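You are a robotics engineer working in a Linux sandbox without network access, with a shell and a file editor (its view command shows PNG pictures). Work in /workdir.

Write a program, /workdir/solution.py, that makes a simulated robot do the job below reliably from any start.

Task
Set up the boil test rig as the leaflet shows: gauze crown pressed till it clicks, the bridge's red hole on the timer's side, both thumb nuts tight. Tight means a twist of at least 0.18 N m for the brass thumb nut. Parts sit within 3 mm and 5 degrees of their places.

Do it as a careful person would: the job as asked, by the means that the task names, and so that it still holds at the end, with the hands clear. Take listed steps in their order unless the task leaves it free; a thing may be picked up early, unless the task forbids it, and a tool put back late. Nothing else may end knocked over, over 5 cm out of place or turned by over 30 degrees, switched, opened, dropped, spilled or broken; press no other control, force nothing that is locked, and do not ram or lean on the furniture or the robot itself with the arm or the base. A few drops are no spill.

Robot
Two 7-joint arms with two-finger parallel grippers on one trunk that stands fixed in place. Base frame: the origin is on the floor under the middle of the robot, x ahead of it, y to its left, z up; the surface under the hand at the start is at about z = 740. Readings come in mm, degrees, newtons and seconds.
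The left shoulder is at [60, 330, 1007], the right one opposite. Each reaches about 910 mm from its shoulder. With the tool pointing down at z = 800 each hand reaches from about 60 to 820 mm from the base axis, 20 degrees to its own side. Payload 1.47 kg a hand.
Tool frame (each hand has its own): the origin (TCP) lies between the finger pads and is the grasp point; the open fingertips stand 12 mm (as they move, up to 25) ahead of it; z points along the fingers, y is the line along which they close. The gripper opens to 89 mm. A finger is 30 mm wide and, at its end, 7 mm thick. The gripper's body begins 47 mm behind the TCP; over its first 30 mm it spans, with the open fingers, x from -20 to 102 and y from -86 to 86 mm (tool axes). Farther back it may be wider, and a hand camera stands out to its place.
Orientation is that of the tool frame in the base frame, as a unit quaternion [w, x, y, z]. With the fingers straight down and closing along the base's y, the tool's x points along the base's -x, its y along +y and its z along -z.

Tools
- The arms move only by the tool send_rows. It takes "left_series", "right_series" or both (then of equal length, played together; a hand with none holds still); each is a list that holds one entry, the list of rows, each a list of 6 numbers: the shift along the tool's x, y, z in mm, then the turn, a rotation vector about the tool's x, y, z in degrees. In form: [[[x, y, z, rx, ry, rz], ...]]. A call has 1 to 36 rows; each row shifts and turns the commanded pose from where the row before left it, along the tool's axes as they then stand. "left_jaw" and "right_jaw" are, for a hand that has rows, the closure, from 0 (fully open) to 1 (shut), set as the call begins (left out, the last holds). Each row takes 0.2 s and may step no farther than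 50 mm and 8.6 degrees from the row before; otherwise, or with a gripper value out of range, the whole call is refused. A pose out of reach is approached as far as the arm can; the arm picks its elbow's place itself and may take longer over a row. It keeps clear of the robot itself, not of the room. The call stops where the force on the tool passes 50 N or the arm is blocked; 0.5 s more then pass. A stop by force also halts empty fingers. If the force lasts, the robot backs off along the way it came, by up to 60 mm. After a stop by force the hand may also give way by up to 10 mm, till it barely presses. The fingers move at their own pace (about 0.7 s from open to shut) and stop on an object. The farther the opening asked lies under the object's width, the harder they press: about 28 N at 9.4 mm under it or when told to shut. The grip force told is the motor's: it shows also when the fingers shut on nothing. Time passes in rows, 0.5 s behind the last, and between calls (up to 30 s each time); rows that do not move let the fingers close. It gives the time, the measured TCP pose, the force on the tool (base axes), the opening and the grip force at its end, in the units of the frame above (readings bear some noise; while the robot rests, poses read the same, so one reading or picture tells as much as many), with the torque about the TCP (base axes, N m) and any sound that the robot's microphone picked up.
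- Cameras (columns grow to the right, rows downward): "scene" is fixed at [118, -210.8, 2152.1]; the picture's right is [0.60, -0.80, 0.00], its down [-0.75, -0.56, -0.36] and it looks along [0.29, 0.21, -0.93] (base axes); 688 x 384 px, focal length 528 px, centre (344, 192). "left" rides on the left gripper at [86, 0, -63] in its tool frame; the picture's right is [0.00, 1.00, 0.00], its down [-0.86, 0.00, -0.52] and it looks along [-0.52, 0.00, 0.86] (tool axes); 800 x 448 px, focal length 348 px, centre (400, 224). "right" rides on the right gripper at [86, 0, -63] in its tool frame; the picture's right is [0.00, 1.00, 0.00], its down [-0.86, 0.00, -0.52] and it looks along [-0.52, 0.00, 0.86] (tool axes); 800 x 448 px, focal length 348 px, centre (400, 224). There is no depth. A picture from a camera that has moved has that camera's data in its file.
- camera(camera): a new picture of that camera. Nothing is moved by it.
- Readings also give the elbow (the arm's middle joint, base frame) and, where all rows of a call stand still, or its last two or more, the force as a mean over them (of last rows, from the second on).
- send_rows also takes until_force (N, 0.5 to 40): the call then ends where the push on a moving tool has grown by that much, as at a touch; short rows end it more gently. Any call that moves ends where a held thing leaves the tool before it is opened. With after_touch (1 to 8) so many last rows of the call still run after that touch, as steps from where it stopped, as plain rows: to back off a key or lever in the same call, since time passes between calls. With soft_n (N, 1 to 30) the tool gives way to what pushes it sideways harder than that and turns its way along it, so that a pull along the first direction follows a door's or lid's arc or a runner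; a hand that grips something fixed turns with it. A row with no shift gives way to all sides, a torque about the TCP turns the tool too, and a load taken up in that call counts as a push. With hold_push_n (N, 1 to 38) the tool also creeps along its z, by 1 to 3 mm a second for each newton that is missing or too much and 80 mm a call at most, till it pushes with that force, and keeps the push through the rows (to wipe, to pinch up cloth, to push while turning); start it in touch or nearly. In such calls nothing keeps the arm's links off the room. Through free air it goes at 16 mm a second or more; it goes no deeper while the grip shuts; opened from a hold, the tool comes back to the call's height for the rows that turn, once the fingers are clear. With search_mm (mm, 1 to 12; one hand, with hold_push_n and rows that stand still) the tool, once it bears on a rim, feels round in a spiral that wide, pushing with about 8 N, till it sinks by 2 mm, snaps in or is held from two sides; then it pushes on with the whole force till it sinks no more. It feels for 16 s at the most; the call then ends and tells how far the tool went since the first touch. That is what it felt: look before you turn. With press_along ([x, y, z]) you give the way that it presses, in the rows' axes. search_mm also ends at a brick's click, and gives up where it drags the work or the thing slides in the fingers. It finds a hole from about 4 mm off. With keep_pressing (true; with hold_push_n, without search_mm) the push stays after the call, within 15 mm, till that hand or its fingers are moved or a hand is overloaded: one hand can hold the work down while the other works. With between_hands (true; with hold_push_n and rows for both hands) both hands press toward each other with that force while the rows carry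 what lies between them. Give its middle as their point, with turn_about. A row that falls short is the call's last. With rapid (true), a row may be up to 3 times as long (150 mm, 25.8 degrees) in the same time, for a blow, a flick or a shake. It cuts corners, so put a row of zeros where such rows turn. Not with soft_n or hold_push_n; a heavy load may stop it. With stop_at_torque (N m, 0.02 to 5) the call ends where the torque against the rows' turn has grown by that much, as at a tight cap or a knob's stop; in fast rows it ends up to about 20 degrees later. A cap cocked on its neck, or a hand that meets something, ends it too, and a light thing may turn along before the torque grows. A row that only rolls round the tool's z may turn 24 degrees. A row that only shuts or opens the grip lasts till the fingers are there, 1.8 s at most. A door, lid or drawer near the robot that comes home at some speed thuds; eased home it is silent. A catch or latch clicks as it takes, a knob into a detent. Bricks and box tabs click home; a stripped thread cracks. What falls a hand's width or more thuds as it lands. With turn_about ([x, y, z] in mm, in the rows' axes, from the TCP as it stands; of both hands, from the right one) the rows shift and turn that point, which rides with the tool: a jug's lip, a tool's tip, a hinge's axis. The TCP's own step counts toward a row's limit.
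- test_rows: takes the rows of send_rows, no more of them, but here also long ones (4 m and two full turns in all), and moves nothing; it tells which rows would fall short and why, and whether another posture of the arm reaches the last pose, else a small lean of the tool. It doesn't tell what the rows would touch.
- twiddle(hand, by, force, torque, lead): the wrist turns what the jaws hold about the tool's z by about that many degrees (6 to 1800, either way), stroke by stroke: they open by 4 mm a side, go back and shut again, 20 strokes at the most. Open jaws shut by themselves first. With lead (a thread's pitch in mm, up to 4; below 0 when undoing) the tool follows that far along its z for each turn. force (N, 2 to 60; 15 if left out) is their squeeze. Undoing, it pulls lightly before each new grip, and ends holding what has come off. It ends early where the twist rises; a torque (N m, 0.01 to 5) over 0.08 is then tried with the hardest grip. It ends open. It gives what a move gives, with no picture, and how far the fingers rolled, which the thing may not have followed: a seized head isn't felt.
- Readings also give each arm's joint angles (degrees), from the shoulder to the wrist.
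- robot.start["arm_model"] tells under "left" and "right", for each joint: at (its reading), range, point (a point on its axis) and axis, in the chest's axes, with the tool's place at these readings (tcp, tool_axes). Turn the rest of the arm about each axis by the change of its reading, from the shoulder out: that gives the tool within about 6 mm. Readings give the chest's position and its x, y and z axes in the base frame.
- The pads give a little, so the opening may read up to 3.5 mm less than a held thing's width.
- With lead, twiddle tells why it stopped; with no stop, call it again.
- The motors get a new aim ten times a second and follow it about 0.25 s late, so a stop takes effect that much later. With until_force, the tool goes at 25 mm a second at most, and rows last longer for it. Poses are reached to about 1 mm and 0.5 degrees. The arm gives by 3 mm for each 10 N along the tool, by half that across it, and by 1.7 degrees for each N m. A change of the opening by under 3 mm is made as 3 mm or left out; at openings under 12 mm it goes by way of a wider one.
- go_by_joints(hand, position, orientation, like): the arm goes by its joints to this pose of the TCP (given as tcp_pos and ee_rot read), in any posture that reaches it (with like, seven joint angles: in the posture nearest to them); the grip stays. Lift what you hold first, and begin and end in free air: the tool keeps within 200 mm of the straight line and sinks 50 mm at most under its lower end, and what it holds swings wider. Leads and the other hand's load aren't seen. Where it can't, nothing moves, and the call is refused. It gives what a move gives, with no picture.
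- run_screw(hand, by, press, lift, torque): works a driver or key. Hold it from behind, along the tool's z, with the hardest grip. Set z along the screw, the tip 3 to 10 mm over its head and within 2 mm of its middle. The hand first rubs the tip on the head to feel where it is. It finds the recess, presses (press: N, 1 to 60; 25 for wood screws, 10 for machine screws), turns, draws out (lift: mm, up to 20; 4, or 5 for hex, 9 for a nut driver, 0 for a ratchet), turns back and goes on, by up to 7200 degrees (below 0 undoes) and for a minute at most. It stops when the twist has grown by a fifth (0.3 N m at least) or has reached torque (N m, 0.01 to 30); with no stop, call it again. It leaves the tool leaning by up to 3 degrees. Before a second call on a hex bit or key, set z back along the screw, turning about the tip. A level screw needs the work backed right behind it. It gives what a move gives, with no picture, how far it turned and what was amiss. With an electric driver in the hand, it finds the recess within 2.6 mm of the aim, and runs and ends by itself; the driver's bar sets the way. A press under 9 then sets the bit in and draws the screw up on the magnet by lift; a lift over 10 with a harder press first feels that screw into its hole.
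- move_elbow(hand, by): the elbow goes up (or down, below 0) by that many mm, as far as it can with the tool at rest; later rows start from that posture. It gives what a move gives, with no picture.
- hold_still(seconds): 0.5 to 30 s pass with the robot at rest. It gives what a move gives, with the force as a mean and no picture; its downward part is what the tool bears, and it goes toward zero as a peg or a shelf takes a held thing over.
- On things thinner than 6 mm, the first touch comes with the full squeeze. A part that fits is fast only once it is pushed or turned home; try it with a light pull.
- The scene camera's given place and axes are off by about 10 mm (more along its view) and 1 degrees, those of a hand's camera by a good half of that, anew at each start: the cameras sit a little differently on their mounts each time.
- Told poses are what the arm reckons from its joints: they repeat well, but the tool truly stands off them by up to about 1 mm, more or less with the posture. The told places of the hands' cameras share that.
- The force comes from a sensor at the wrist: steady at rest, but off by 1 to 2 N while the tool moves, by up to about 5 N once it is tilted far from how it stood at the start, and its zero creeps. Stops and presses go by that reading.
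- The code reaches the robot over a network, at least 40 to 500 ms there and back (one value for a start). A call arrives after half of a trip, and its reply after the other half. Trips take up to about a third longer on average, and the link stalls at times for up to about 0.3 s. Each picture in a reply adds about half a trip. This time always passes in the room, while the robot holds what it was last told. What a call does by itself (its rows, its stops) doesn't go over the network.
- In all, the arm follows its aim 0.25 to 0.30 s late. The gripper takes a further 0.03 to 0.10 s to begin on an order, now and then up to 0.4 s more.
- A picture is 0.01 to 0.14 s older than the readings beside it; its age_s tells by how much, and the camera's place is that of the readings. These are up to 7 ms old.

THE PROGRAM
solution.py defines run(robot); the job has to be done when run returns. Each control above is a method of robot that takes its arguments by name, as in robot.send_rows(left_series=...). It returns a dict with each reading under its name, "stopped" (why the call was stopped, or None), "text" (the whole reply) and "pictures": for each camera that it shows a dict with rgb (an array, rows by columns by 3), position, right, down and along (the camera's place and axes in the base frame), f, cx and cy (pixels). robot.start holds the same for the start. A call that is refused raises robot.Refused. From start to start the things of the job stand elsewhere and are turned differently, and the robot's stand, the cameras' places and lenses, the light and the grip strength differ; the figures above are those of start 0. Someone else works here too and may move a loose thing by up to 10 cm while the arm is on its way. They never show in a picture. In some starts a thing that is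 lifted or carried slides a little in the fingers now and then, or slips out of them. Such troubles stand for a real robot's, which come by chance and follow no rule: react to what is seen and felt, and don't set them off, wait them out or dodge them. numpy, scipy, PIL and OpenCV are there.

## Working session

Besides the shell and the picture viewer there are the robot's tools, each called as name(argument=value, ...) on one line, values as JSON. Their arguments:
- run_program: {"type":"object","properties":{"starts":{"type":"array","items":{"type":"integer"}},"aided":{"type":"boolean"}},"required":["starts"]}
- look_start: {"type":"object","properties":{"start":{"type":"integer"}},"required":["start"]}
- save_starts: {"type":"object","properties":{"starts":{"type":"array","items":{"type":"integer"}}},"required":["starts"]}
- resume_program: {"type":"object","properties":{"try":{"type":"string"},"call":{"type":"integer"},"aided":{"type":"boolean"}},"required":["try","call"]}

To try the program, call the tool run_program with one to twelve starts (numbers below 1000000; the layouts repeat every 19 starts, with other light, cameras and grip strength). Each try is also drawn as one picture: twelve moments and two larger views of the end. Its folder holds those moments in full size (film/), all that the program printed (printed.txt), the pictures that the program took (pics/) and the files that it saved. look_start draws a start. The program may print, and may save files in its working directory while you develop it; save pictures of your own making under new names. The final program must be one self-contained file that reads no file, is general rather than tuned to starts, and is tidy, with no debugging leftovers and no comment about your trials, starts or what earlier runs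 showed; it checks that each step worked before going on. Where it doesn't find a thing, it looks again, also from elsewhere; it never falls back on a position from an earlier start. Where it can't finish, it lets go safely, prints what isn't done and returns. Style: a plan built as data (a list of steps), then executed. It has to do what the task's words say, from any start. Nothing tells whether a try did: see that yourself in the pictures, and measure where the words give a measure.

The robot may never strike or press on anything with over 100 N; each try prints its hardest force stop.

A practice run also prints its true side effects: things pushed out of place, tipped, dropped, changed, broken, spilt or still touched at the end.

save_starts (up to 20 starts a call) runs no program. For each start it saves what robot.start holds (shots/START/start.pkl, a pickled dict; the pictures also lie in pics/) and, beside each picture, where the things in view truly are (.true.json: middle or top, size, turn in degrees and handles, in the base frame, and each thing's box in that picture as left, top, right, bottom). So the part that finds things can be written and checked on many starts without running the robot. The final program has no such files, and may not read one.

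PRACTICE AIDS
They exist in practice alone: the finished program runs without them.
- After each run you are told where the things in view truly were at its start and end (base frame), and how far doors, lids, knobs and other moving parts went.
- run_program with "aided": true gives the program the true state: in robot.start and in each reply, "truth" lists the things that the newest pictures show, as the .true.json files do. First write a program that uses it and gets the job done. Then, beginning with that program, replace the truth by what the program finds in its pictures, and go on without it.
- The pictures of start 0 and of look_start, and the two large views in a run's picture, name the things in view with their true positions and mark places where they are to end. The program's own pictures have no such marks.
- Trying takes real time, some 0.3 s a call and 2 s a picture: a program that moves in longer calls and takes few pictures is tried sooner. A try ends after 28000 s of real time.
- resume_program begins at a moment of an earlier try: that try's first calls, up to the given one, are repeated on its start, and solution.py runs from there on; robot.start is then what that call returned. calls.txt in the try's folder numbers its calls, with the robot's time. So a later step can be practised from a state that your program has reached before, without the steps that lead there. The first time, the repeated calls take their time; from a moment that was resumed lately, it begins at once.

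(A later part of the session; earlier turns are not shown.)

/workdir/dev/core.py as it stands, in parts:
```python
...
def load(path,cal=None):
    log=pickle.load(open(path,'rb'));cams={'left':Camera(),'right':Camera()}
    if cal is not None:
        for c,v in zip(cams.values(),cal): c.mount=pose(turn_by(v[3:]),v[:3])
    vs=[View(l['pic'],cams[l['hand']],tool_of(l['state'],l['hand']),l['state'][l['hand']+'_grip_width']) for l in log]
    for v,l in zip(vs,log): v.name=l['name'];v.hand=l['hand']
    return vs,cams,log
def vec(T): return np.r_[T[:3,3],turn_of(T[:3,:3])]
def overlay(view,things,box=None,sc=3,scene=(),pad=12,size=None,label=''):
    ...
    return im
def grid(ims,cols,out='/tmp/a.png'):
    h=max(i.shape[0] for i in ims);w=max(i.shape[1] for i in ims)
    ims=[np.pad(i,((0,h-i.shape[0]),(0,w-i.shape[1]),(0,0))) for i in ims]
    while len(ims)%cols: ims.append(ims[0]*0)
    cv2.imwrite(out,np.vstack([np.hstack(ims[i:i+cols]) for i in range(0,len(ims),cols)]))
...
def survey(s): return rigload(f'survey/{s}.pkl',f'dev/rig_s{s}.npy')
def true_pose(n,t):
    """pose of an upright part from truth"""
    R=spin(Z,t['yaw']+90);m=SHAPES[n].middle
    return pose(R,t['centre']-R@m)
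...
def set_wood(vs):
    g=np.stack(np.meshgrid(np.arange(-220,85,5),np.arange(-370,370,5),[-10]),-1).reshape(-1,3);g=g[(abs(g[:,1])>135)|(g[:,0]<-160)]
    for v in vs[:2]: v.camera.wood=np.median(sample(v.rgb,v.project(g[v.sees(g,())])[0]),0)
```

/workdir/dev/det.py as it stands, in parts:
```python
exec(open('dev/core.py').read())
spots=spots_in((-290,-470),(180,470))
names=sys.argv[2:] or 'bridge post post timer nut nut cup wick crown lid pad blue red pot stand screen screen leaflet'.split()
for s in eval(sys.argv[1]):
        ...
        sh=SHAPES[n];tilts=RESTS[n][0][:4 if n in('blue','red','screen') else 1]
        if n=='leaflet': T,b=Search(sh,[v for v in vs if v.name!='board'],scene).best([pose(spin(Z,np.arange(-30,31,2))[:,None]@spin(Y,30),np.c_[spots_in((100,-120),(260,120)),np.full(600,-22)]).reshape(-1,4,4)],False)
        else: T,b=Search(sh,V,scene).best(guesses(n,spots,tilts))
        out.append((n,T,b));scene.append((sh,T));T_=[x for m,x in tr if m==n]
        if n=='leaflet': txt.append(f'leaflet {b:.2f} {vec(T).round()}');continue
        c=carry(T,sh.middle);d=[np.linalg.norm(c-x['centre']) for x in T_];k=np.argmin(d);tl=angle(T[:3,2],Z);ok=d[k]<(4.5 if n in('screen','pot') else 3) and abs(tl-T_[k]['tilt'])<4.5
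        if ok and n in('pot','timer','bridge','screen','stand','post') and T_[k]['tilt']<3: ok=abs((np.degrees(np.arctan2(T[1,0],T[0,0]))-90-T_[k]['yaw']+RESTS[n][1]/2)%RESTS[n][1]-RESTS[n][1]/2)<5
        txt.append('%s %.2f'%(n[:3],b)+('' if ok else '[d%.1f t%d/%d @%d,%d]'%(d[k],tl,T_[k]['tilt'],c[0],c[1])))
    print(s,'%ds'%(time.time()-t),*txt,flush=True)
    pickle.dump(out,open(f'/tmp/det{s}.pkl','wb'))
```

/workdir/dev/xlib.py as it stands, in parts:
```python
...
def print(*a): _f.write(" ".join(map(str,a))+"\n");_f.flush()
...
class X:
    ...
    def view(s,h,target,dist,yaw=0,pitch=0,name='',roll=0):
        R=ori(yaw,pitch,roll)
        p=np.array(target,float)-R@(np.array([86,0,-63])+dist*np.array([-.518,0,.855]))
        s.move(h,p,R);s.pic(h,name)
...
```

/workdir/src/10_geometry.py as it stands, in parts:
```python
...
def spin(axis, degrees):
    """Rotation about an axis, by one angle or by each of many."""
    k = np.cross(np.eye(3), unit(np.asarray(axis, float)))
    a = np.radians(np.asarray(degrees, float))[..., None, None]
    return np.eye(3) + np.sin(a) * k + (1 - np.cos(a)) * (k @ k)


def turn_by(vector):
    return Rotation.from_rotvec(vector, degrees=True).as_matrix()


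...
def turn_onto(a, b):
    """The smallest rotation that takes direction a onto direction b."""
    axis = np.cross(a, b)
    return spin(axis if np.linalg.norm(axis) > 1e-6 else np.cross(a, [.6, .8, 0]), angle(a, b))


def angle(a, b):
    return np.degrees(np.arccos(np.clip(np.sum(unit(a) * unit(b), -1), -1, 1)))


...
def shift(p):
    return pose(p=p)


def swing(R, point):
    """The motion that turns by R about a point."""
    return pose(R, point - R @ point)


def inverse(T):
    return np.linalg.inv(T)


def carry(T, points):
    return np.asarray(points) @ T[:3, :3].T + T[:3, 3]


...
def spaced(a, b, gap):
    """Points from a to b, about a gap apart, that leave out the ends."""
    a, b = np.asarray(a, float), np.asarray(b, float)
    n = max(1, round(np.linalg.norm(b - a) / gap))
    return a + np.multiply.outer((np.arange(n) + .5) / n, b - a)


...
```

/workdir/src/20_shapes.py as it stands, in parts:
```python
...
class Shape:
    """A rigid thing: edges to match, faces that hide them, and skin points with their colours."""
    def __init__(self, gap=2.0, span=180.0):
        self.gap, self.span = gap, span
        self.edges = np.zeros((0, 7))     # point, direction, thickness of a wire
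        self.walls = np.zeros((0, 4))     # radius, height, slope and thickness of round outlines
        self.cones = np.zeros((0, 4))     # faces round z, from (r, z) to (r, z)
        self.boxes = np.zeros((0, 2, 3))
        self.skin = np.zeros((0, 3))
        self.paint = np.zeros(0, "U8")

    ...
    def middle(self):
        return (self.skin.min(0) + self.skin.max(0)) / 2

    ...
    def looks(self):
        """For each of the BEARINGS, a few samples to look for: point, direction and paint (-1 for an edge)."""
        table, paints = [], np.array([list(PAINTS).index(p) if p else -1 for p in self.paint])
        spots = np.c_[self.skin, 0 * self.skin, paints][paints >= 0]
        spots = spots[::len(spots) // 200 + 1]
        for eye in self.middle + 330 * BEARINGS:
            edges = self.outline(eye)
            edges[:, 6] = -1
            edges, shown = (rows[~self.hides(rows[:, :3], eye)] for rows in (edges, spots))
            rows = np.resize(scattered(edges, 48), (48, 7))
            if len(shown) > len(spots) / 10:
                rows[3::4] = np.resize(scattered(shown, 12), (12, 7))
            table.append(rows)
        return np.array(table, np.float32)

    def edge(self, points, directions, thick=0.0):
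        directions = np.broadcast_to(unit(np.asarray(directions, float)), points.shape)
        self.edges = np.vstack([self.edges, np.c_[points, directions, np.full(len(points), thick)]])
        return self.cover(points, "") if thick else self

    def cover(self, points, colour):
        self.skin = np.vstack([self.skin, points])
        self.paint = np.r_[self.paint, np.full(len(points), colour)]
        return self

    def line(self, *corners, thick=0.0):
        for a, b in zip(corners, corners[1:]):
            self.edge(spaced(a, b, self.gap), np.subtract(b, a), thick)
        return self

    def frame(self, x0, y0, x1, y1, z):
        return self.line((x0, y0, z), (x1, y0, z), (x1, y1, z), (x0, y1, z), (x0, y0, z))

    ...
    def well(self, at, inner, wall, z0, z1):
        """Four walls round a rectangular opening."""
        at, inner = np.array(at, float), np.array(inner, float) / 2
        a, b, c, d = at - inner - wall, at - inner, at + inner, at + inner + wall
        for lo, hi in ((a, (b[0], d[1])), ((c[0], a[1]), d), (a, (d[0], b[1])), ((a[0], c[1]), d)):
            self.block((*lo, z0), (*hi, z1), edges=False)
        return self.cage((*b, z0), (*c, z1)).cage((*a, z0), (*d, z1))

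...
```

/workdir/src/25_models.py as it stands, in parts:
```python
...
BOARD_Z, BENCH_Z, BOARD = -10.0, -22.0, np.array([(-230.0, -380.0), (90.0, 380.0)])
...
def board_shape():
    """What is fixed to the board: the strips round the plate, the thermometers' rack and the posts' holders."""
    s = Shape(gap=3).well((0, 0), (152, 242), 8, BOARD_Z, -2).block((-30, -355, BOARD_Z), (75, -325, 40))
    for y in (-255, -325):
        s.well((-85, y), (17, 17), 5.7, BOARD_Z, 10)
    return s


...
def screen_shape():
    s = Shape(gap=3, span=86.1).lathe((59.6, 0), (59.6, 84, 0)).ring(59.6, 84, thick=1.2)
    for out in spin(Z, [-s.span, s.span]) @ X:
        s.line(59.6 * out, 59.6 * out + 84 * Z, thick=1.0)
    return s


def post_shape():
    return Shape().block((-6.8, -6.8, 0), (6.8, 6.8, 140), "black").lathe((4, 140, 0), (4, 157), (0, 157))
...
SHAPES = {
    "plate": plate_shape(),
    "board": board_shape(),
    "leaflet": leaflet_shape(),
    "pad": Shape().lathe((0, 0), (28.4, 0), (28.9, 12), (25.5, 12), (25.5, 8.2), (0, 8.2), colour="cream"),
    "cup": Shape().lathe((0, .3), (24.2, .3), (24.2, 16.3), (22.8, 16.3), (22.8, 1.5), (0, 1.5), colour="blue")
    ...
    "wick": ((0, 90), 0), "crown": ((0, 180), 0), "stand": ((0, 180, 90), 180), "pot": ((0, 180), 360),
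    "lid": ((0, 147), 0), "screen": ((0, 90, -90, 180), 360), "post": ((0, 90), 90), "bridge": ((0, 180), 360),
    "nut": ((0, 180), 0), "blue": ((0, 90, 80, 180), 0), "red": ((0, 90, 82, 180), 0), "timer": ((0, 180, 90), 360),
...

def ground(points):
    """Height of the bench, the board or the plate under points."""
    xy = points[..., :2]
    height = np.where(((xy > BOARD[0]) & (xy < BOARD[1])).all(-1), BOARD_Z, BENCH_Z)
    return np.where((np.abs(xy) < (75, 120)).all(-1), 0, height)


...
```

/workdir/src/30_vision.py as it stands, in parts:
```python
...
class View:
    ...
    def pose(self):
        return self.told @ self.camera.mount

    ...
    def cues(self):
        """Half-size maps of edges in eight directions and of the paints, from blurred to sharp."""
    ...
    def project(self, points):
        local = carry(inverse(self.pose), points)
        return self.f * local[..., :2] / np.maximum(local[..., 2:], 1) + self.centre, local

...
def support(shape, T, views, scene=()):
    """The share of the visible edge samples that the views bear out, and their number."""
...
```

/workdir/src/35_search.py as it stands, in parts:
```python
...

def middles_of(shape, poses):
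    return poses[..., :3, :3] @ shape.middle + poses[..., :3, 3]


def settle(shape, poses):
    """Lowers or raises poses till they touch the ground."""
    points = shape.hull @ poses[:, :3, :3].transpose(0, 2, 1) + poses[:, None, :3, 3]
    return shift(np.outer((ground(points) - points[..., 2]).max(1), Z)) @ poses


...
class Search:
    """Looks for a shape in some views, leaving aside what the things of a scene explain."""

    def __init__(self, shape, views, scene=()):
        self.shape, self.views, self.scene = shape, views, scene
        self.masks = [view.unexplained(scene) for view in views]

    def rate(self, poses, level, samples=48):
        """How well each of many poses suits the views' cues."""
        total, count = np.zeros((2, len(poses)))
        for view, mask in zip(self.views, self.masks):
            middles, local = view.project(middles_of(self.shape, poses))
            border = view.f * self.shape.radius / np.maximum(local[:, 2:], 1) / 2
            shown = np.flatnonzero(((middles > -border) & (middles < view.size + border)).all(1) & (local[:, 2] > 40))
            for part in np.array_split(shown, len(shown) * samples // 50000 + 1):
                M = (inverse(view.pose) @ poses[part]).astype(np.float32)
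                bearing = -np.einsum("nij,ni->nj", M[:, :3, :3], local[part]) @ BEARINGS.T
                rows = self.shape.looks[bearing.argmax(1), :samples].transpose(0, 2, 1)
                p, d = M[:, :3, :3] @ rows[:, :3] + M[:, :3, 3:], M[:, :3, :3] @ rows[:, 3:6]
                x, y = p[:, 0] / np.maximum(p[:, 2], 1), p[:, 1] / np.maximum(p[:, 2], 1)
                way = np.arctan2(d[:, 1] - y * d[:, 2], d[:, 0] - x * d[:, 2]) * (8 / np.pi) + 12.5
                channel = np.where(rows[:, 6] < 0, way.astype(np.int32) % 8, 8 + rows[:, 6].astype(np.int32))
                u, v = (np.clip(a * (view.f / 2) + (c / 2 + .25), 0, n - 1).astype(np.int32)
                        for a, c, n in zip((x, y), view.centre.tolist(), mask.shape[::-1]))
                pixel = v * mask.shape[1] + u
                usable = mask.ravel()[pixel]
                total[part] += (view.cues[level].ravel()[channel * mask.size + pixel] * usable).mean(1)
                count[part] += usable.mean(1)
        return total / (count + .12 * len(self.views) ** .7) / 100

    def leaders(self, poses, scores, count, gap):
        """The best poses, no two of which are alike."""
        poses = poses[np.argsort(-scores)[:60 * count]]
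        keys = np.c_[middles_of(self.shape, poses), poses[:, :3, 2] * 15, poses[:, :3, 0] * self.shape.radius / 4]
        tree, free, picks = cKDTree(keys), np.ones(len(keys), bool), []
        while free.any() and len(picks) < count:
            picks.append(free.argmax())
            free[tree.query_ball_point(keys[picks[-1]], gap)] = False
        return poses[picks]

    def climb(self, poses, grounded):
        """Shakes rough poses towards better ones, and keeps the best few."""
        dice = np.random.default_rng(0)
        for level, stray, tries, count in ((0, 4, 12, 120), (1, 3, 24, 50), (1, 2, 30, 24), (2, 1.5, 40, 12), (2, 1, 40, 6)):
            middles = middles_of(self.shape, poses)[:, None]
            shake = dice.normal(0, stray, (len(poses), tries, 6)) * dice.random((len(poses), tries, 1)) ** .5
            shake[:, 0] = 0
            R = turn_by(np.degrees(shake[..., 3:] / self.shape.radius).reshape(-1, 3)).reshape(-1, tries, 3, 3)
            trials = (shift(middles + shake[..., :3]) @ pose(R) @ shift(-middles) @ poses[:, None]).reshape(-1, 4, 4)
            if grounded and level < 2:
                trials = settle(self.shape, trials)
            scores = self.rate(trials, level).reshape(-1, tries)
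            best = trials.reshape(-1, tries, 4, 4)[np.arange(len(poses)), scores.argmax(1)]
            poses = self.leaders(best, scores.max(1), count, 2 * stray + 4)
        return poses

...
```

```bash
sleep 20; cat /tmp/d0 /tmp/d1
```

```text
0 59s bri 0.68 pos 0.52 pos 0.49 tim 0.61 nut 0.58 nut 0.52[d97.3 t2/0 @-223,-9] cup 0.55 wic 0.68 cro 0.63 lid 0.69 pad 0.62 blu 0.46 red 0.62 pot 0.57 sta 0.42 scr 0.53 scr 0.45 leaflet 0.65 [122.   9. -16.   1.  31.  -3.]
2 57s bri 0.62 pos 0.54 pos 0.52 tim 0.60 nut 0.55 nut 0.48 cup 0.53 wic 0.35[d1.4 t6/25 @-216,391] cro 0.55 lid 0.69 pad 0.58 blu 0.47 red 0.62 pot 0.55 sta 0.39[d1.6 t0/0 @-65,327] scr 0.48 scr 0.46 leaflet 0.66 [185. -46. -17.  -1.  30.   2.]
4 57s bri 0.63 pos 0.44 pos 0.41 tim 0.47 nut 0.53 nut 0.54 cup 0.47 wic 0.53 cro 0.59 lid 0.61 pad 0.59 blu 0.50 red 0.55 pot 0.44[d14.8 t0/0 @-220,-162] sta 0.36 scr 0.47 scr 0.37[d0.8 t178/0 @13,-236] leaflet 0.60 [175. 107. -16.   4.  30. -12.]
6 56s bri 0.59 pos 0.49 pos 0.48 tim 0.60 nut 0.55 nut 0.56[d252.1 t3/0 @-208,-86] cup 0.48 wic 0.62 cro 0.56 lid 0.69 pad 0.60 blu 0.44[d4.0 t91/95 @-43,-348] red 0.62 pot 0.52 sta 0.42 scr 0.49 scr 0.44 leaflet 0.56 [186.  -1. -17.   0.  30.  -1.]
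8 56s bri 0.66 pos 0.53 pos 0.47 tim 0.59 nut 0.56 nut 0.58 cup 0.54 wic 0.58 cro 0.54 lid 0.69 pad 0.60 blu 0.57 red 0.46 pot 0.47[d14.6 t22/22 @-246,-129] sta 0.41 scr 0.50 scr 0.43 leaflet 0.59 [187. -52. -16.   3.  31. -10.]
10 66s bri 0.60 pos 0.51 pos 0.45[d1.4 t0/0 @-85,-254] tim 0.54 nut 0.48 nut 0.40[d120.1 t53/0 @-238,-12] cup 0.42 wic 0.50 cro 0.52 lid 0.69 pad 0.51 blu 0.42 red 0.58 pot 0.47[d0.4 t0/0 @-216,-142] sta 0.19 scr 0.41 scr 0.39 leaflet 0.65 [184.  21. -16.   0.  30.  -2.]
12 62s bri 0.63 pos 0.51 pos 0.46 tim 0.51[d1.2 t4/0 @-75,-184] nut 0.57 nut 0.51[d150.0 t26/0 @-240,-70] cup 0.56 wic 0.54[d0.3 t6/0 @-123,373] cro 0.58 lid 0.63 pad 0.58 blu 0.37[d746.3 t78/90 @-74,378] red 0.61 pot 0.53[d1.8 t0/0 @-188,-177] sta 0.44 scr 0.48 scr 0.51 leaflet 0.65 [136. -25. -16.  -0.  30.   1.]
14 62s bri 0.66 pos 0.50 pos 0.52 tim 0.54 nut 0.51[d0.5 t5/0 @-219,-22] nut 0.47 cup 0.52 wic 0.63 cro 0.56 lid 0.68 pad 0.59 blu 0.39[d4.5 t83/90 @0,-314] red 0.62 pot 0.55[d12.2 t0/0 @-184,-184] sta 0.39 scr 0.49 scr 0.44[d1.6 t170/8 @98,-186] leaflet 0.61 [190.  -5. -17.   1.  31.  -2.]
16 60s bri 0.66 pos 0.52 pos 0.46 tim 0.56 nut 0.53 nut 0.53[d143.3 t1/0 @-192,2] cup 0.56 wic 0.56 cro 0.58 lid 0.63 pad 0.59 blu 0.42[d193.6 t89/90 @-218,-271] red 0.31[d111.4 t86/88 @-154,-375] pot 0.51[d11.8 t0/0 @-183,-182] sta 0.45 scr 0.46 scr 0.31[d222.8 t88/8 @52,8] leaflet 0.68 [120.  72. -16.   0.  30.  -1.]
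18 57s bri 0.65 pos 0.46 pos 0.46[d1.1 t0/0 @-84,-254] tim 0.55 nut 0.58 nut 0.48 cup 0.47 wic 0.63 cro 0.55 lid 0.64 pad 0.65 blu 0.54 red 0.56[d3.3 t3/1 @60,-340] pot 0.50 sta 0.32 scr 0.46 scr 0.24[d251.5 t86/0 @179,-11] leaflet 0.67 [152. -12. -16.  -1.  30.   4.]
1 58s bri 0.65 pos 0.54 pos 0.46 tim 0.52 nut 0.58[d0.8 t4/0 @-177,264] nut 0.51 cup 0.50 wic 0.57 cro 0.59 lid 0.60 pad 0.58 blu 0.47 red 0.37[d117.5 t83/88 @-149,-376] pot 0.51[d6.6 t16/16 @-255,-179] sta 0.47 scr 0.49 scr 0.49 leaflet 0.63 [188. -25. -15.  -1.  32.   3.]
3 57s bri 0.62 pos 0.53 pos 0.51 tim 0.48 nut 0.55[d182.9 t1/0 @-186,-114] nut 0.52 cup 0.44 wic 0.52 cro 0.53 lid 0.68 pad 0.56 blu 0.46 red 0.56[d3.5 t4/1 @59,-337] pot 0.51 sta 0.33 scr 0.43[d2.1 t169/10 @80,180] scr 0.23[d316.9 t90/10 @-173,-9] leaflet 0.66 [168.   1. -15.   1.  30.  -4.]
5 55s bri 0.66 pos 0.43 pos 0.42 tim 0.53 nut 0.57 nut 0.57 cup 0.58 wic 0.67 cro 0.59 lid 0.66 pad 0.61 blu 0.43[d3.1 t86/90 @-56,-399] red 0.57 pot 0.46 sta 0.46 scr 0.47[d1.0 t172/7 @79,237] scr 0.45 leaflet 0.63 [184. -24. -17.  -1.  30.   6.]
7 55s bri 0.51 pos 0.52 pos 0.49 tim 0.51 nut 0.52 nut 0.45 cup 0.44[d3.4 t2/0 @1,359] wic 0.55 cro 0.51 lid 0.64 pad 0.58 blu 0.57 red 0.29[d778.4 t79/87 @-80,377] pot 0.46 sta 0.28 scr 0.43[d1.8 t179/0 @23,-228] scr 0.41[d0.8 t179/0 @59,223] leaflet 0.57 [154.  66. -16.  -1.  30.   4.]
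9 57s bri 0.67 pos 0.44[d0.7 t0/0 @-85,-254] pos 0.45 tim 0.54 nut 0.58[d297.3 t1/0 @-211,-199] nut 0.56 cup 0.48[d3.2 t13/0 @-182,273] wic 0.61 cro 0.57 lid 0.68 pad 0.62 blu 0.43[d4.0 t95/90 @-10,-314] red 0.58 pot 0.47[d7.9 t15/15 @-200,-406] sta 0.45 scr 0.46 scr 0.44 leaflet 0.71 [194. -23. -16.   1.  30.  -4.]
11 64s bri 0.48[d0.9 t4/0 @-116,27] pos 0.47 pos 0.42 tim 0.48[d1.0 t8/0 @-40,-172] nut 0.48 nut 0.46 cup 0.34[d4.4 t23/18 @-106,397] wic 0.47 cro 0.44 lid 0.62 pad 0.47 blu 0.47 red 0.53 pot 0.43[d4.6 t0/0 @-212,-147] sta 0.22[d1.5 t0/0 @-29,295] scr 0.41 scr 0.41 leaflet 0.65 [197. -30. -16.   3.  31. -12.]
13 63s bri 0.67 pos 0.47 pos 0.48 tim 0.59 nut 0.57 nut 0.56[d134.8 t0/0 @-221,-14] cup 0.54 wic 0.59 cro 0.55 lid 0.67 pad 0.60 blu 0.56 red 0.38[d30.1 t89/82 @-27,-285] pot 0.52[d1.3 t0/0 @-225,-139] sta 0.39 scr 0.45 scr 0.45 leaflet 0.71 [183.  -4. -16.  -0.  30.   0.]
15 64s bri 0.63 pos 0.53 pos 0.44 tim 0.53[d1.6 t5/0 @-62,-174] nut 0.56 nut 0.51[d405.6 t28/0 @-239,-76] cup 0.47[d0.7 t4/0 @-223,60] wic 0.59 cro 0.58 lid 0.67 pad 0.57 blu 0.56 red 0.46 pot 0.48[d14.0 t0/0 @-166,-176] sta 0.35[d0.5 t1/0 @-96,377] scr 0.47 scr 0.46[d0.9 t179/0 @50,-180] leaflet 0.65 [196.  34. -16.   1.  30.  -2.]
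17 63s bri 0.58 pos 0.51 pos 0.51 tim 0.57 nut 0.53 nut 0.53 cup 0.56 wic 0.62 cro 0.57 lid 0.69 pad 0.58 blu 0.41[d1.8 t83/79 @-22,-308] red 0.61 pot 0.52 sta 0.41[d1.9 t0/0 @-58,315] scr 0.46 scr 0.47 leaflet 0.70 [139. -24. -16.   1.  30.  -2.]
```

```bash
cd /workdir && cat > /tmp/v.py <<'E'
exec(open('dev/core.py').read())
ims=[]
def show(s,n,pick,k=3):
    vs,tr=survey(s);t=pick([t for m,t in tr if m==n]);print(s,n,t['centre'],t['tilt'],t['yaw'])
    V=[v for v in vs if v.name=='board'];d=[np.linalg.norm((v.project(t['centre'])[0]-v.centre)/[2,1]) for v in V]
    for i in np.argsort(d)[:k]:
        c=V[i].project(t['centre'])[0];ims.append(overlay(V[i],[],(*(c-100),*(c+100)),1.3,label=f'{s} {n} v{i}'))
    return vs,tr
show(3,'screen',lambda T:min(T,key=lambda t:t['centre'][1]));show(16,'screen',lambda T:max(T,key=lambda t:t['tilt']))
show(18,'screen',lambda T:max(T,key=lambda t:t['centre'][0]));show(16,'red',lambda T:T[0]);show(7,'red',lambda T:T[0]);show(12,'blue',lambda T:T[0])
grid(ims,6)
# unrolled screen
acc=[]
for s in (0,9,13,17):
    vs,tr=survey(s)
    for n,T,b in pickle.load(open(f'/tmp/det{s}.pkl','rb')):
        if n=='screen' and T[2,2]>.99:
            for v in vs:
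                A,H=np.meshgrid(np.arange(-95,95,.125),np.arange(40,-4,-.125));P=carry(T,np.stack([59.6*np.cos(np.radians(A)),59.6*np.sin(np.radians(A)),H],-1))
                e=carry(inverse(T),v.pose[:3,3]);uv=v.project(P)[0]
                if (uv>0).all() and (uv<v.size).all() and angle(e,-X)<45 and e[0]<-100: acc.append((np.linalg.norm(e),cv2.remap(v.rgb[:,:,::-1].copy(),uv.astype('f4'),None,cv2.INTER_CUBIC)))
acc.sort(key=lambda a:a[0]);im=np.vstack([a[1] for a in acc[:2]]);im=(255*(im/255.)**.6).astype('u1')
for a in range(-90,91,10): cv2.putText(im,'|%d'%a,((a+95)*8-2,150),0,.4,(0,255,255),1)
for z in range(0,30,5): cv2.putText(im,'_%d'%z,(0,(40-z)*8),0,.4,(0,255,255),1)
a=cv2.imread('/tmp/a.png');cv2.imwrite('/tmp/a.png',np.vstack([a,np.pad(im,((0,0),(0,a.shape[1]-im.shape[1]),(0,0)))]))
E
python3 /tmp/v.py
```

```text
3 screen [  65. -255.   29.] 10 -25.0
16 screen [ 108. -207.   28.] 8 1.0
18 screen [139. 239.  27.] 47 -165.0
16 red [-210. -279.   -6.] 88 -129.0
7 red [  85. -383.   -8.] 87 -68.0
12 blue [ -67. -368.    7.] 90 156.0Traceback (most recent call last):
  File "/tmp/v.py", line 22, in <module>
    acc.sort(key=lambda a:a[0]);im=np.vstack([a[1] for a in acc[:2]]);im=(255*(im/255.)**.6).astype('u1')
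                                   ~~~~~~~~~^^^^^^^^^^^^^^^^^^^^^^^^^
    return _nx.concatenate(arrs, 0, dtype=dtype, casting=casting)
           ~~~~~~~~~~~~~~~^^^^^^^^^^^^^^^^^^^^^^^^^^^^^^^^^^^^^^^
ValueError: need at least one array to concatenate
```

View /tmp/a.png

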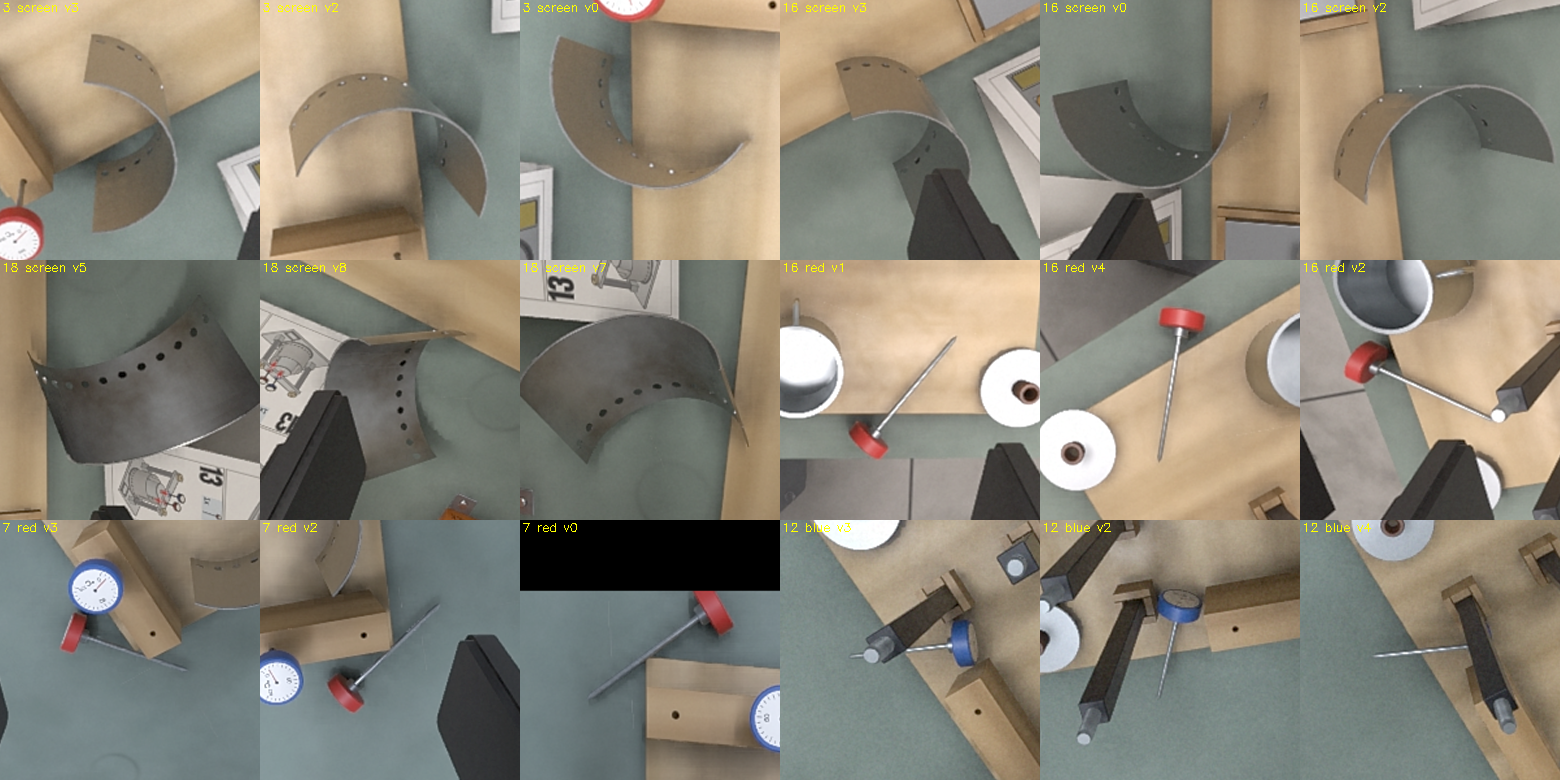

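```bash
cd /workdir && cat > /tmp/v.py <<'E'
exec(open('dev/core.py').read())
acc=[]
for s in (0,9,13,17,8):
    vs,tr=survey(s)
    for n,T,b in pickle.load(open(f'/tmp/det{s}.pkl','rb')):
        if n=='screen' and T[2,2]>.99:
            for v in vs:
                A,H=np.meshgrid(np.arange(-95,95,.125),np.arange(30,-4,-.125));P=carry(T,np.stack([59.6*np.cos(np.radians(A)),59.6*np.sin(np.radians(A)),H],-1))
                e=carry(inverse(T),v.pose[:3,3]);uv=v.project(P)[0]
                if (uv>0).all() and (uv<v.size).all(): acc.append((angle(e,-X),cv2.remap(v.rgb[:,:,::-1].copy(),uv.astype('f4'),None,cv2.INTER_CUBIC)))
acc.sort(key=lambda a:a[0]);im=np.vstack([a[1] for a in acc[:3]]);im=(255*(im/255.)**.6).astype('u1')
for a in range(-90,91,10): cv2.putText(im,'|%d'%a,((a+95)*8-2,50),0,.4,(0,255,255),1)
for z in range(0,30,5): cv2.putText(im,'_%d'%z,(0,(30-z)*8),0,.4,(0,255,255),1)
cv2.imwrite('/tmp/a.png',im)
E
python3 /tmp/v.py
```

```text
(no output)
```

View /tmp/a.png

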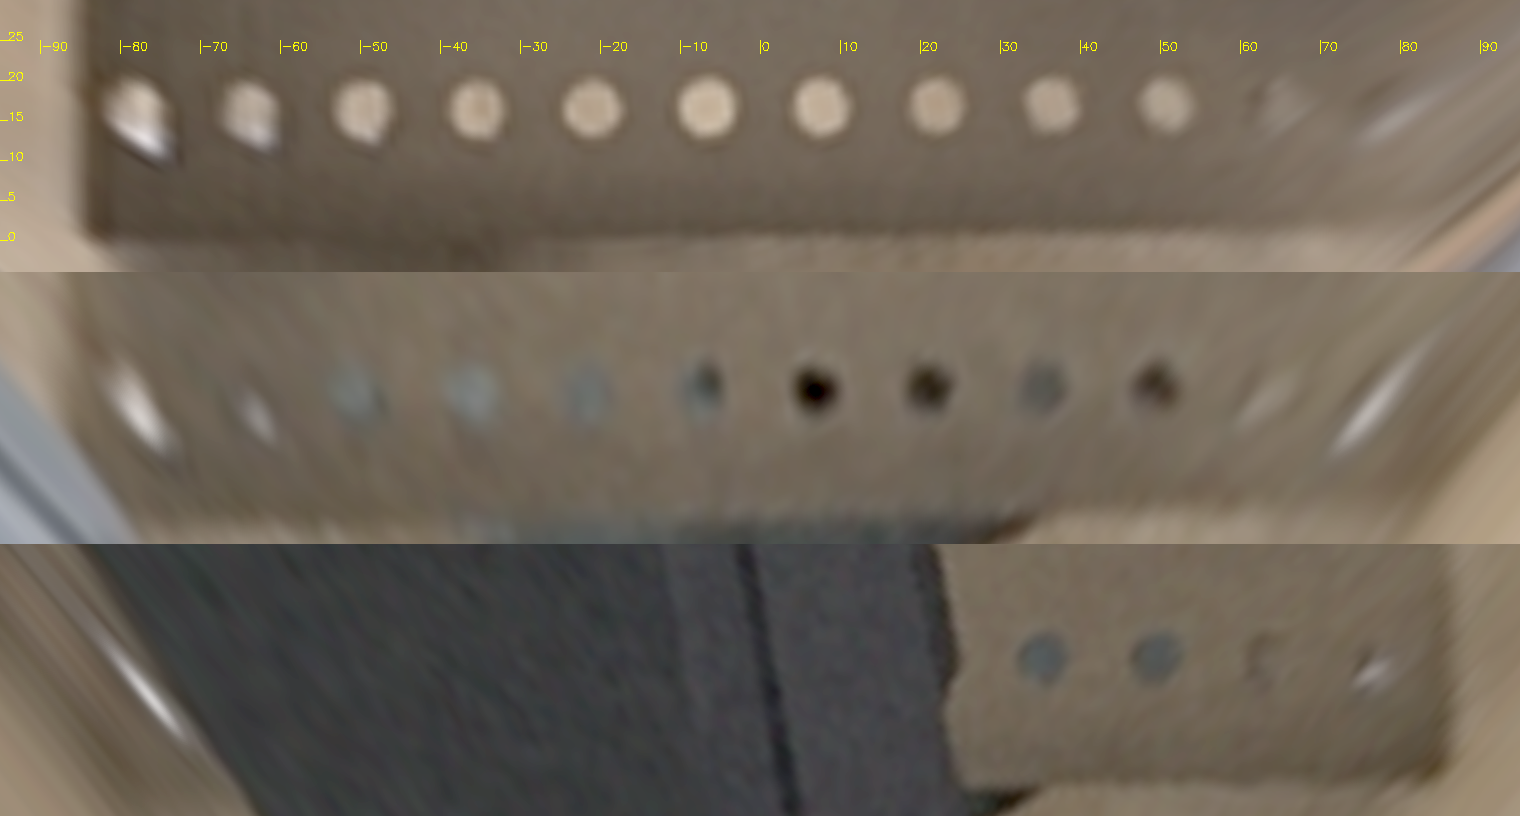

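```bash
cd /workdir && python3 - <<'E'
s=open('src/20_shapes.py').read()
s=s.replace("return (self.skin.min(0) + self.skin.max(0)) / 2","return self.skin.mean(0)")
s=s.replace("""# point, direction, thickness of a wire""","""# point, direction, thickness of a wire (below 0: a fine detail)""")
s=s.replace("if thick else self","if thick > 0 else self")
s=s.replace("""            edges[:, 6] = -1
""","""            edges = edges[edges[:, 6] >= 0]
            edges[:, 6] = -1
""")
open('src/20_shapes.py','w').write(s)
s=open('src/25_models.py').read()
s=s.replace("""        s.line(59.6 * out, 59.6 * out + 84 * Z, thick=1.0)
""","""        s.line(59.6 * out, 59.6 * out + 84 * Z, thick=1.0)
    for R in spin(Z, spaced(-s.span, s.span, 14.3)):
        hole = R @ spin(X, np.arange(0, 360, 45))
        s.edge(R @ (59.6, 0, 16) + hole @ (3.2 * Y), hole @ Z, thick=-1)
""")
s=s.replace("""        s.well((-85, y), (17, 17), 5.7, BOARD_Z, 10)
    return s""","""        s.well((-85, y), (17, 17), 5.7, BOARD_Z, 10)
    rim = Shape().frame(*BOARD.ravel(), BOARD_Z).edges[:, :3]
    return s.cover(rim, "").cover(rim + (BENCH_Z - BOARD_Z) * Z, "")""")
s=s.replace('"screen": ((0, 90, -90, 180), 360)','"screen": ((0, 90, -90, 45), 360)')
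s=s.replace('''

def ground''','''
# Turns after which a thing looks nearly the same.
TWINS = {
    "pot": pose(spin(Z, np.arange(0, 360, 6))), "stand": pose(spin(Z, np.arange(0, 180, 5))),
    "post": pose(spin(Z, np.arange(0, 90, 6))), "timer": pose(spin(Z, [0, 180])), "bridge": pose(spin(Z, [0, 180])),
    "screen": np.array([np.eye(4), swing(spin(X, 180), 42 * Z)]),
}


def ground''')
open('src/25_models.py','w').write(s)
s=open('src/35_search.py').read()
s=s.replace("""    def __init__(self, shape, views, scene=()):
        self.shape, self.views, self.scene = shape, views, scene
""","""    def __init__(self, name, views, scene=()):
        self.name, self.shape, self.views, self.scene = name, SHAPES[name], views, scene
        self.twins = TWINS.get(name, np.eye(4)[None])
""")
s=s.replace("total, count = np.zeros((2, len(poses)))","total, count = np.zeros((2, 2, len(poses)))")
a=s.index("                total[part] +=");b=s.index("    def leaders")
s=s[:a]+'''                values = view.cues[level].ravel()[channel * mask.size + pixel]
                for kind, used in enumerate((usable & (channel < 8), usable & (channel >= 8))):
                    total[kind, part] += (values * used).mean(1) / 100
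                    count[kind, part] += used.mean(1)
        edges, colour = total[0] / (count[0] + .1 * len(self.views) ** .7), (total[1] + .004) / (count[1] + .02)
        return edges * np.minimum(.15 + 2.5 * colour, .85 + .4 * colour) if self.shape.paint.any() else edges

'''+s[b:]
s=s.replace("self.shape.paint.any()",'any(self.shape.paint)')
a=s.index("    def climb")
s=s[:a]+'''    def fittest(self, trials, level, count, gap):
        """Of each row of trial poses the best one, and of these the leaders."""
        scores = self.rate(trials.reshape(-1, 4, 4), level).reshape(trials.shape[:2])
        return self.leaders(trials[np.arange(len(trials)), scores.argmax(1)], scores.max(1), count, gap)

    def climb(self, poses, grounded):
        """Shakes rough poses towards better ones, and keeps the best few."""
        dice = np.random.default_rng(0)
        for level, stray, tries, count in CLIMB:
            middles = middles_of(self.shape, poses)[:, None]
            shake = dice.normal(0, stray, (len(poses), tries, 6)) * dice.random((len(poses), tries, 1))
            shake[:, 0] = 0
            R = turn_by(np.degrees(shake[..., 3:] / self.shape.radius).reshape(-1, 3)).reshape(-1, tries, 3, 3)
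            trials = shift(middles + shake[..., :3]) @ pose(R) @ shift(-middles) @ poses[:, None]
            if grounded and level == 0:
                trials = settle(self.shape, trials)
            poses = self.fittest(trials, level, count, stray + 5)
            if level == 1:
                poses = self.fittest(poses[:, None] @ self.twins, level, count, stray + 5)
        return poses

    def belief(self, T):
        """How well the views bear out a pose, by edges and colours."""
        return (support(self.shape, T, self.views, self.scene)[0] + self.rate(T[None], 2)[0]) / 2

    def polish(self, T):
        """Fits a pose closely. A thing on level ground stands exactly flat."""
        T = fit(self.shape, T, self.views, self.scene, (3, 2, 1.5), (3, 4), 2)
        upright = Z * np.sign(T[2, 2])
        flat = swing(turn_onto(T[:3, 2], upright), middles_of(self.shape, T)) @ T
        flat = settle(self.shape, flat[None])[0]
        middle = middles_of(self.shape, flat)
        if angle(T[:3, 2], upright) < 10 and abs(middle[2] - middles_of(self.shape, T)[2]) < 5:
            flat = fit(self.shape, flat, self.views, self.scene, (3, 2, 1.5), (3, 3, .03, .01, .01, 4), 2)
            if self.belief(flat) > self.belief(T) - .02:
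                return flat
        return T

    def best(self, batches, grounded=True):
        """The best pose that grows out of batches of rough ones, with the belief in it."""
        poses = np.vstack([poses[np.argsort(-self.rate(poses, 0, 12))[:len(poses) // 25 + 200]] for poses in batches])
        poses = self.climb(self.leaders(poses, self.rate(poses, 0), 300, 10), grounded)
        T = max((fit(self.shape, T, self.views, self.scene, (3, 2, 1.5), (3, 4), 2) for T in poses), key=self.belief)
        T = max(T @ self.twins, key=lambda T: support(self.shape, T, self.views, self.scene)[0] + .01 * T[2, 2])
        T = self.polish(T)
        return T, self.belief(T)
'''
s=s.replace('''def middles_of''','''# Rounds of a search: sharpness of the cues, how far poses are shaken, trials for each pose, poses kept.
CLIMB = ((0, 8, 12, 150), (0, 6, 16, 80), (1, 5, 24, 40), (1, 3, 30, 20), (2, 2, 40, 10), (2, 1.5, 40, 5))


def middles_of''')
s=s.replace("""    points = shape.hull @ poses[:, :3, :3].transpose(0, 2, 1) + poses[:, None, :3, 3]
    return shift(np.outer((ground(points) - points[..., 2]).max(1), Z)) @ poses""","""    points = shape.hull @ poses[..., :3, :3].swapaxes(-1, -2) + poses[..., None, :3, 3]
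    return shift(np.multiply.outer((ground(points) - points[..., 2]).max(-1), Z)) @ poses""").replace("settle(self.shape, flat[None])[0]","settle(self.shape, flat)")
open('src/35_search.py','w').write(s)
s=open('dev/core.py').read()
s=s.replace("m=SHAPES[n].middle","m=bbox(n)")+"\ndef bbox(n): return (SHAPES[n].skin.min(0)+SHAPES[n].skin.max(0))/2\n"
open('dev/core.py','w').write(s)
s=open('dev/det.py').read()
s=s.replace("Search(sh,","Search(n,").replace("carry(T,sh.middle)","carry(T,bbox(n))").replace("'bridge post","'leaflet bridge post").replace(" screen leaflet'"," screen'").replace("{vec(T).round()}","").replace("T_[k]['tilt'],c[0],c[1])))","T_[k]['tilt'],c[0],c[1])).replace('@','' if n!='nut' or d[k]<40 else '~'))")
open('dev/det.py','w').write(s)
E
export OMP_NUM_THREADS=1 OPENBLAS_NUM_THREADS=1; (python3 dev/det.py "(2,4,12,16,18)" > /tmp/d0 2>&1 &  python3 dev/det.py "(1,3,7,11,13)" > /tmp/d1 2>&1; wait); cat /tmp/d0 /tmp/d1
```

```text
2 86s leaflet 0.65  bri 0.63 pos 0.56 pos 0.56 tim 0.50[d0.8 t0/0 -32,-374] nut 0.54 nut 0.48 cup 0.55 wic 0.34[d1.2 t18/25 -216,391] cro 0.53 lid 0.70 pad 0.58 blu 0.50 red 0.62 pot 0.57 sta 0.41 scr 0.47 scr 0.43
4 79s leaflet 0.60  bri 0.63 pos 0.44 pos 0.43 tim 0.47 nut 0.53 nut 0.51 cup 0.52 wic 0.57 cro 0.60 lid 0.63 pad 0.60 blu 0.49 red 0.57 pot 0.42 sta 0.36 scr 0.46 scr 0.33
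12 74s leaflet 0.65  bri 0.63 pos 0.50 pos 0.51 tim 0.55 nut 0.57 nut 0.50[d150.0 t26/0 ~-240,-70] cup 0.57 wic 0.66 cro 0.59 lid 0.63 pad 0.59 blu 0.43 red 0.62 pot 0.52 sta 0.44 scr 0.51 scr 0.46
16 75s leaflet 0.68  bri 0.66 pos 0.52 pos 0.46 tim 0.57 nut 0.55 nut 0.52[d143.8 t0/0 ~-193,1] cup 0.57 wic 0.57 cro 0.57 lid 0.66 pad 0.62 blu 0.38[d5.1 t82/90 -29,-317] red 0.44[d6.3 t94/88 -208,-277] pot 0.51[d15.2 t0/0 -188,-187] sta 0.46 scr 0.43 scr 0.45
18 79s leaflet 0.70  bri 0.65 pos 0.49 pos 0.49 tim 0.56 nut 0.59 nut 0.48 cup 0.45 wic 0.65 cro 0.55 lid 0.65 pad 0.66 blu 0.54 red 0.62 pot 0.48 sta 0.35 scr 0.51 scr 0.43
1 85s leaflet 0.69  bri 0.66 pos 0.54 pos 0.56 tim 0.38[d1.3 t14/0 -203,-370] nut 0.57 nut 0.52 cup 0.47 wic 0.34[d2.3 t6/34 -117,385] cro 0.58 lid 0.62 pad 0.59 blu 0.47 red 0.47 pot 0.44 sta 0.46 scr 0.38 scr 0.50
3 81s leaflet 0.68  bri 0.64 pos 0.53 pos 0.50 tim 0.52 nut 0.55[d182.8 t0/0 ~-186,-114] nut 0.49 cup 0.45 wic 0.52 cro 0.53 lid 0.70 pad 0.58 blu 0.45 red 0.64 pot 0.50 sta 0.33 scr 0.45 scr 0.22
7 76s leaflet 0.51  bri 0.50 pos 0.52 pos 0.46 tim 0.52 nut 0.53 nut 0.44 cup 0.44 wic 0.57 cro 0.53 lid 0.66 pad 0.59 blu 0.56 red 0.47[d4.1 t89/87 84,-381] pot 0.41 sta 0.27 scr 0.41 scr 0.38
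11 77s leaflet 0.68  bri 0.50 pos 0.43 pos 0.38[d1.0 t0/0 -84,-254] tim 0.50 nut 0.49 nut 0.47 cup 0.39[d2.6 t22/18 -107,398] wic 0.46 cro 0.44 lid 0.64 pad 0.49 blu 0.47 red 0.55 pot 0.43 sta 0.23 scr 0.39 scr 0.40
13 81s leaflet 0.71  bri 0.68 pos 0.49 pos 0.48 tim 0.59 nut 0.57 nut 0.54[d135.0 t0/0 ~-222,-14] cup 0.55 wic 0.60 cro 0.53 lid 0.70 pad 0.62 blu 0.55 red 0.35[d39.2 t81/82 -26,-294] pot 0.52[d1.3 t0/0 -226,-138] sta 0.39 scr 0.45 scr 0.45
```

```bash
cd /workdir && python3 - <<'E'
s=open('src/35_search.py').read()
s=s.replace("""trials for each pose, poses kept.
CLIMB = ((0, 8, 12, 150), (0, 6, 16, 80), (1, 5, 24, 40), (1, 3, 30, 20), (2, 2, 40, 10), (2, 1.5, 40, 5))""","""trials for each pose, poses kept.
CLIMB = ((0, 8, 12, 150), (0, 6, 12, 90), (1, 5, 20, 60), (1, 4, 20, 40), (2, 3, 30, 20), (2, 2, 30, 12), (2, 1.5, 30, 6))""")
s=s.replace("count, stray + 5)","count, stray + 1)").replace("self.leaders(poses, self.rate(poses, 0), 300, 10)","self.leaders(poses, self.rate(poses, 0), 300, gap)").replace("def best(self, batches, grounded=True):","def best(self, batches, grounded=True, gap=10):")
s=s.replace("poses[:, :3, 2] * 15, poses[:, :3, 0] * self.shape.radius / 4]","poses[:, :3, 2] * self.shape.radius,\n                     poses[:, :3, 0] * self.shape.radius * min(RESTS[self.name][1], 180) / 360]")
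s+='''
    def near(self, T, grounded=True):
        """The best pose close to one that is roughly known."""
        middle, dice = middles_of(self.shape, T), np.random.default_rng(1)
        R = turn_by(dice.normal(0, min(15, 500 / self.shape.radius), (3000, 3)))
        poses = shift(middle + dice.normal(0, 5, (3000, 3))) @ pose(R) @ shift(-middle) @ T
        polished = self.polish(T)
        return max(self.best([poses], False, 4), (polished, self.belief(polished)), key=lambda pair: pair[1])
'''
open('src/35_search.py','w').write(s)
E
cat > dev/det2.py <<'E'
exec(open('dev/core.py').read())
for s in eval(sys.argv[1]):
    vs,tr=survey(s);set_wood(vs);old=pickle.load(open(f'/tmp/det{s}.pkl','rb'));txt=[];t=time.time()
    for i,(n,T,b) in enumerate(old):
        if n not in sys.argv[2:]: continue
        sh=SHAPES[n];V=[v for v in vs if v.name=='board' and v.hand==('left' if T[1,3]>0 else 'right')]
        scene=[(SHAPES[k],np.eye(4)) for k in('board','plate')]+[(SHAPES[m],U) for j,(m,U,_) in enumerate(old) if j!=i]
        T,b=Search(n,V,scene).near(T);T_=[x for m,x in tr if m==n]
        c=carry(T,bbox(n));d=[np.linalg.norm(c-x['centre']) for x in T_];k=np.argmin(d);tl=angle(T[:3,2],Z)
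        y=(np.degrees(np.arctan2(T[1,0],T[0,0]))-90-T_[k]['yaw']+RESTS[n][1]/2)%RESTS[n][1]-RESTS[n][1]/2 if RESTS[n][1] else 0
        txt.append('%s %.2f[d%.1f t%d/%d y%d]'%(n[:3],b,d[k],tl,T_[k]['tilt'],y))
    print(s,'%ds'%(time.time()-t),*txt,flush=True)
E
export OMP_NUM_THREADS=1 OPENBLAS_NUM_THREADS=1; N="wick timer pot blue red cup"; (python3 dev/det2.py "(2,4,12,16,18)" $N > /tmp/d0 2>&1 &  python3 dev/det2.py "(1,3,7,11,13)" $N > /tmp/d1 2>&1; wait); cat /tmp/d0 /tmp/d1
```

```text
2 7s tim 0.60[d0.8 t0/0 y0] cup 0.56[d0.9 t0/0 y0] wic 0.55[d2.7 t24/25 y0] blu 0.51[d0.4 t90/90 y0] red 0.65[d1.0 t0/1 y0] pot 0.59[d1.4 t0/0 y3]
4 6s tim 0.48[d0.6 t29/34 y1] cup 0.54[d1.0 t18/19 y0] wic 0.59[d0.8 t17/18 y0] blu 0.54[d2.6 t3/1 y0] red 0.60[d1.1 t1/1 y0] pot 0.42[d0.6 t0/0 y-3]
12 6s tim 0.56[d0.9 t1/0 y0] cup 0.60[d0.4 t0/0 y0] wic 0.68[d0.7 t0/0 y0] blu 0.48[d1.9 t90/90 y0] red 0.65[d1.2 t0/1 y0] pot 0.51[d0.9 t0/0 y-1]
16 6s tim 0.56[d0.8 t0/0 y0] cup 0.58[d1.9 t0/0 y0] wic 0.58[d0.6 t22/23 y0] blu 0.49[d2.4 t92/90 y0] red 0.50[d1.0 t87/88 y0] pot 0.53[d1.5 t0/0 y0]
18 7s tim 0.58[d2.0 t16/18 y1] cup 0.48[d1.2 t19/19 y0] wic 0.70[d0.7 t0/0 y0] blu 0.55[d1.4 t179/180 y0] red 0.65[d0.6 t0/1 y0] pot 0.52[d2.0 t0/0 y-2]
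1 7s tim 0.53[d0.7 t0/0 y0] cup 0.54[d0.9 t26/26 y0] wic 0.59[d0.5 t32/34 y0] blu 0.51[d1.4 t87/90 y0] red 0.49[d1.3 t85/88 y0] pot 0.51[d10.8 t15/16 y-95]
3 6s tim 0.60[d0.6 t1/0 y0] cup 0.46[d0.5 t0/0 y0] wic 0.54[d0.8 t0/0 y0] blu 0.48[d0.9 t89/90 y0] red 0.67[d1.3 t0/1 y0] pot 0.52[d0.4 t0/0 y1]
7 6s tim 0.53[d1.4 t1/0 y0] cup 0.48[d4.0 t1/0 y0] wic 0.60[d1.6 t0/0 y0] blu 0.60[d1.5 t0/1 y0] red 0.48[d4.2 t89/87 y0] pot 0.45[d2.1 t0/0 y3]
11 7s tim 0.53[d0.6 t3/0 y0] cup 0.40[d3.9 t21/18 y0] wic 0.48[d2.2 t24/24 y0] blu 0.50[d2.1 t179/180 y0] red 0.58[d2.3 t1/1 y0] pot 0.45[d1.3 t0/0 y2]
13 6s tim 0.60[d0.5 t23/25 y5] cup 0.57[d0.5 t0/0 y0] wic 0.62[d0.4 t28/29 y0] blu 0.59[d1.3 t1/1 y0] red 0.38[d39.4 t82/82 y0] pot 0.53[d1.7 t0/0 y-5]
```

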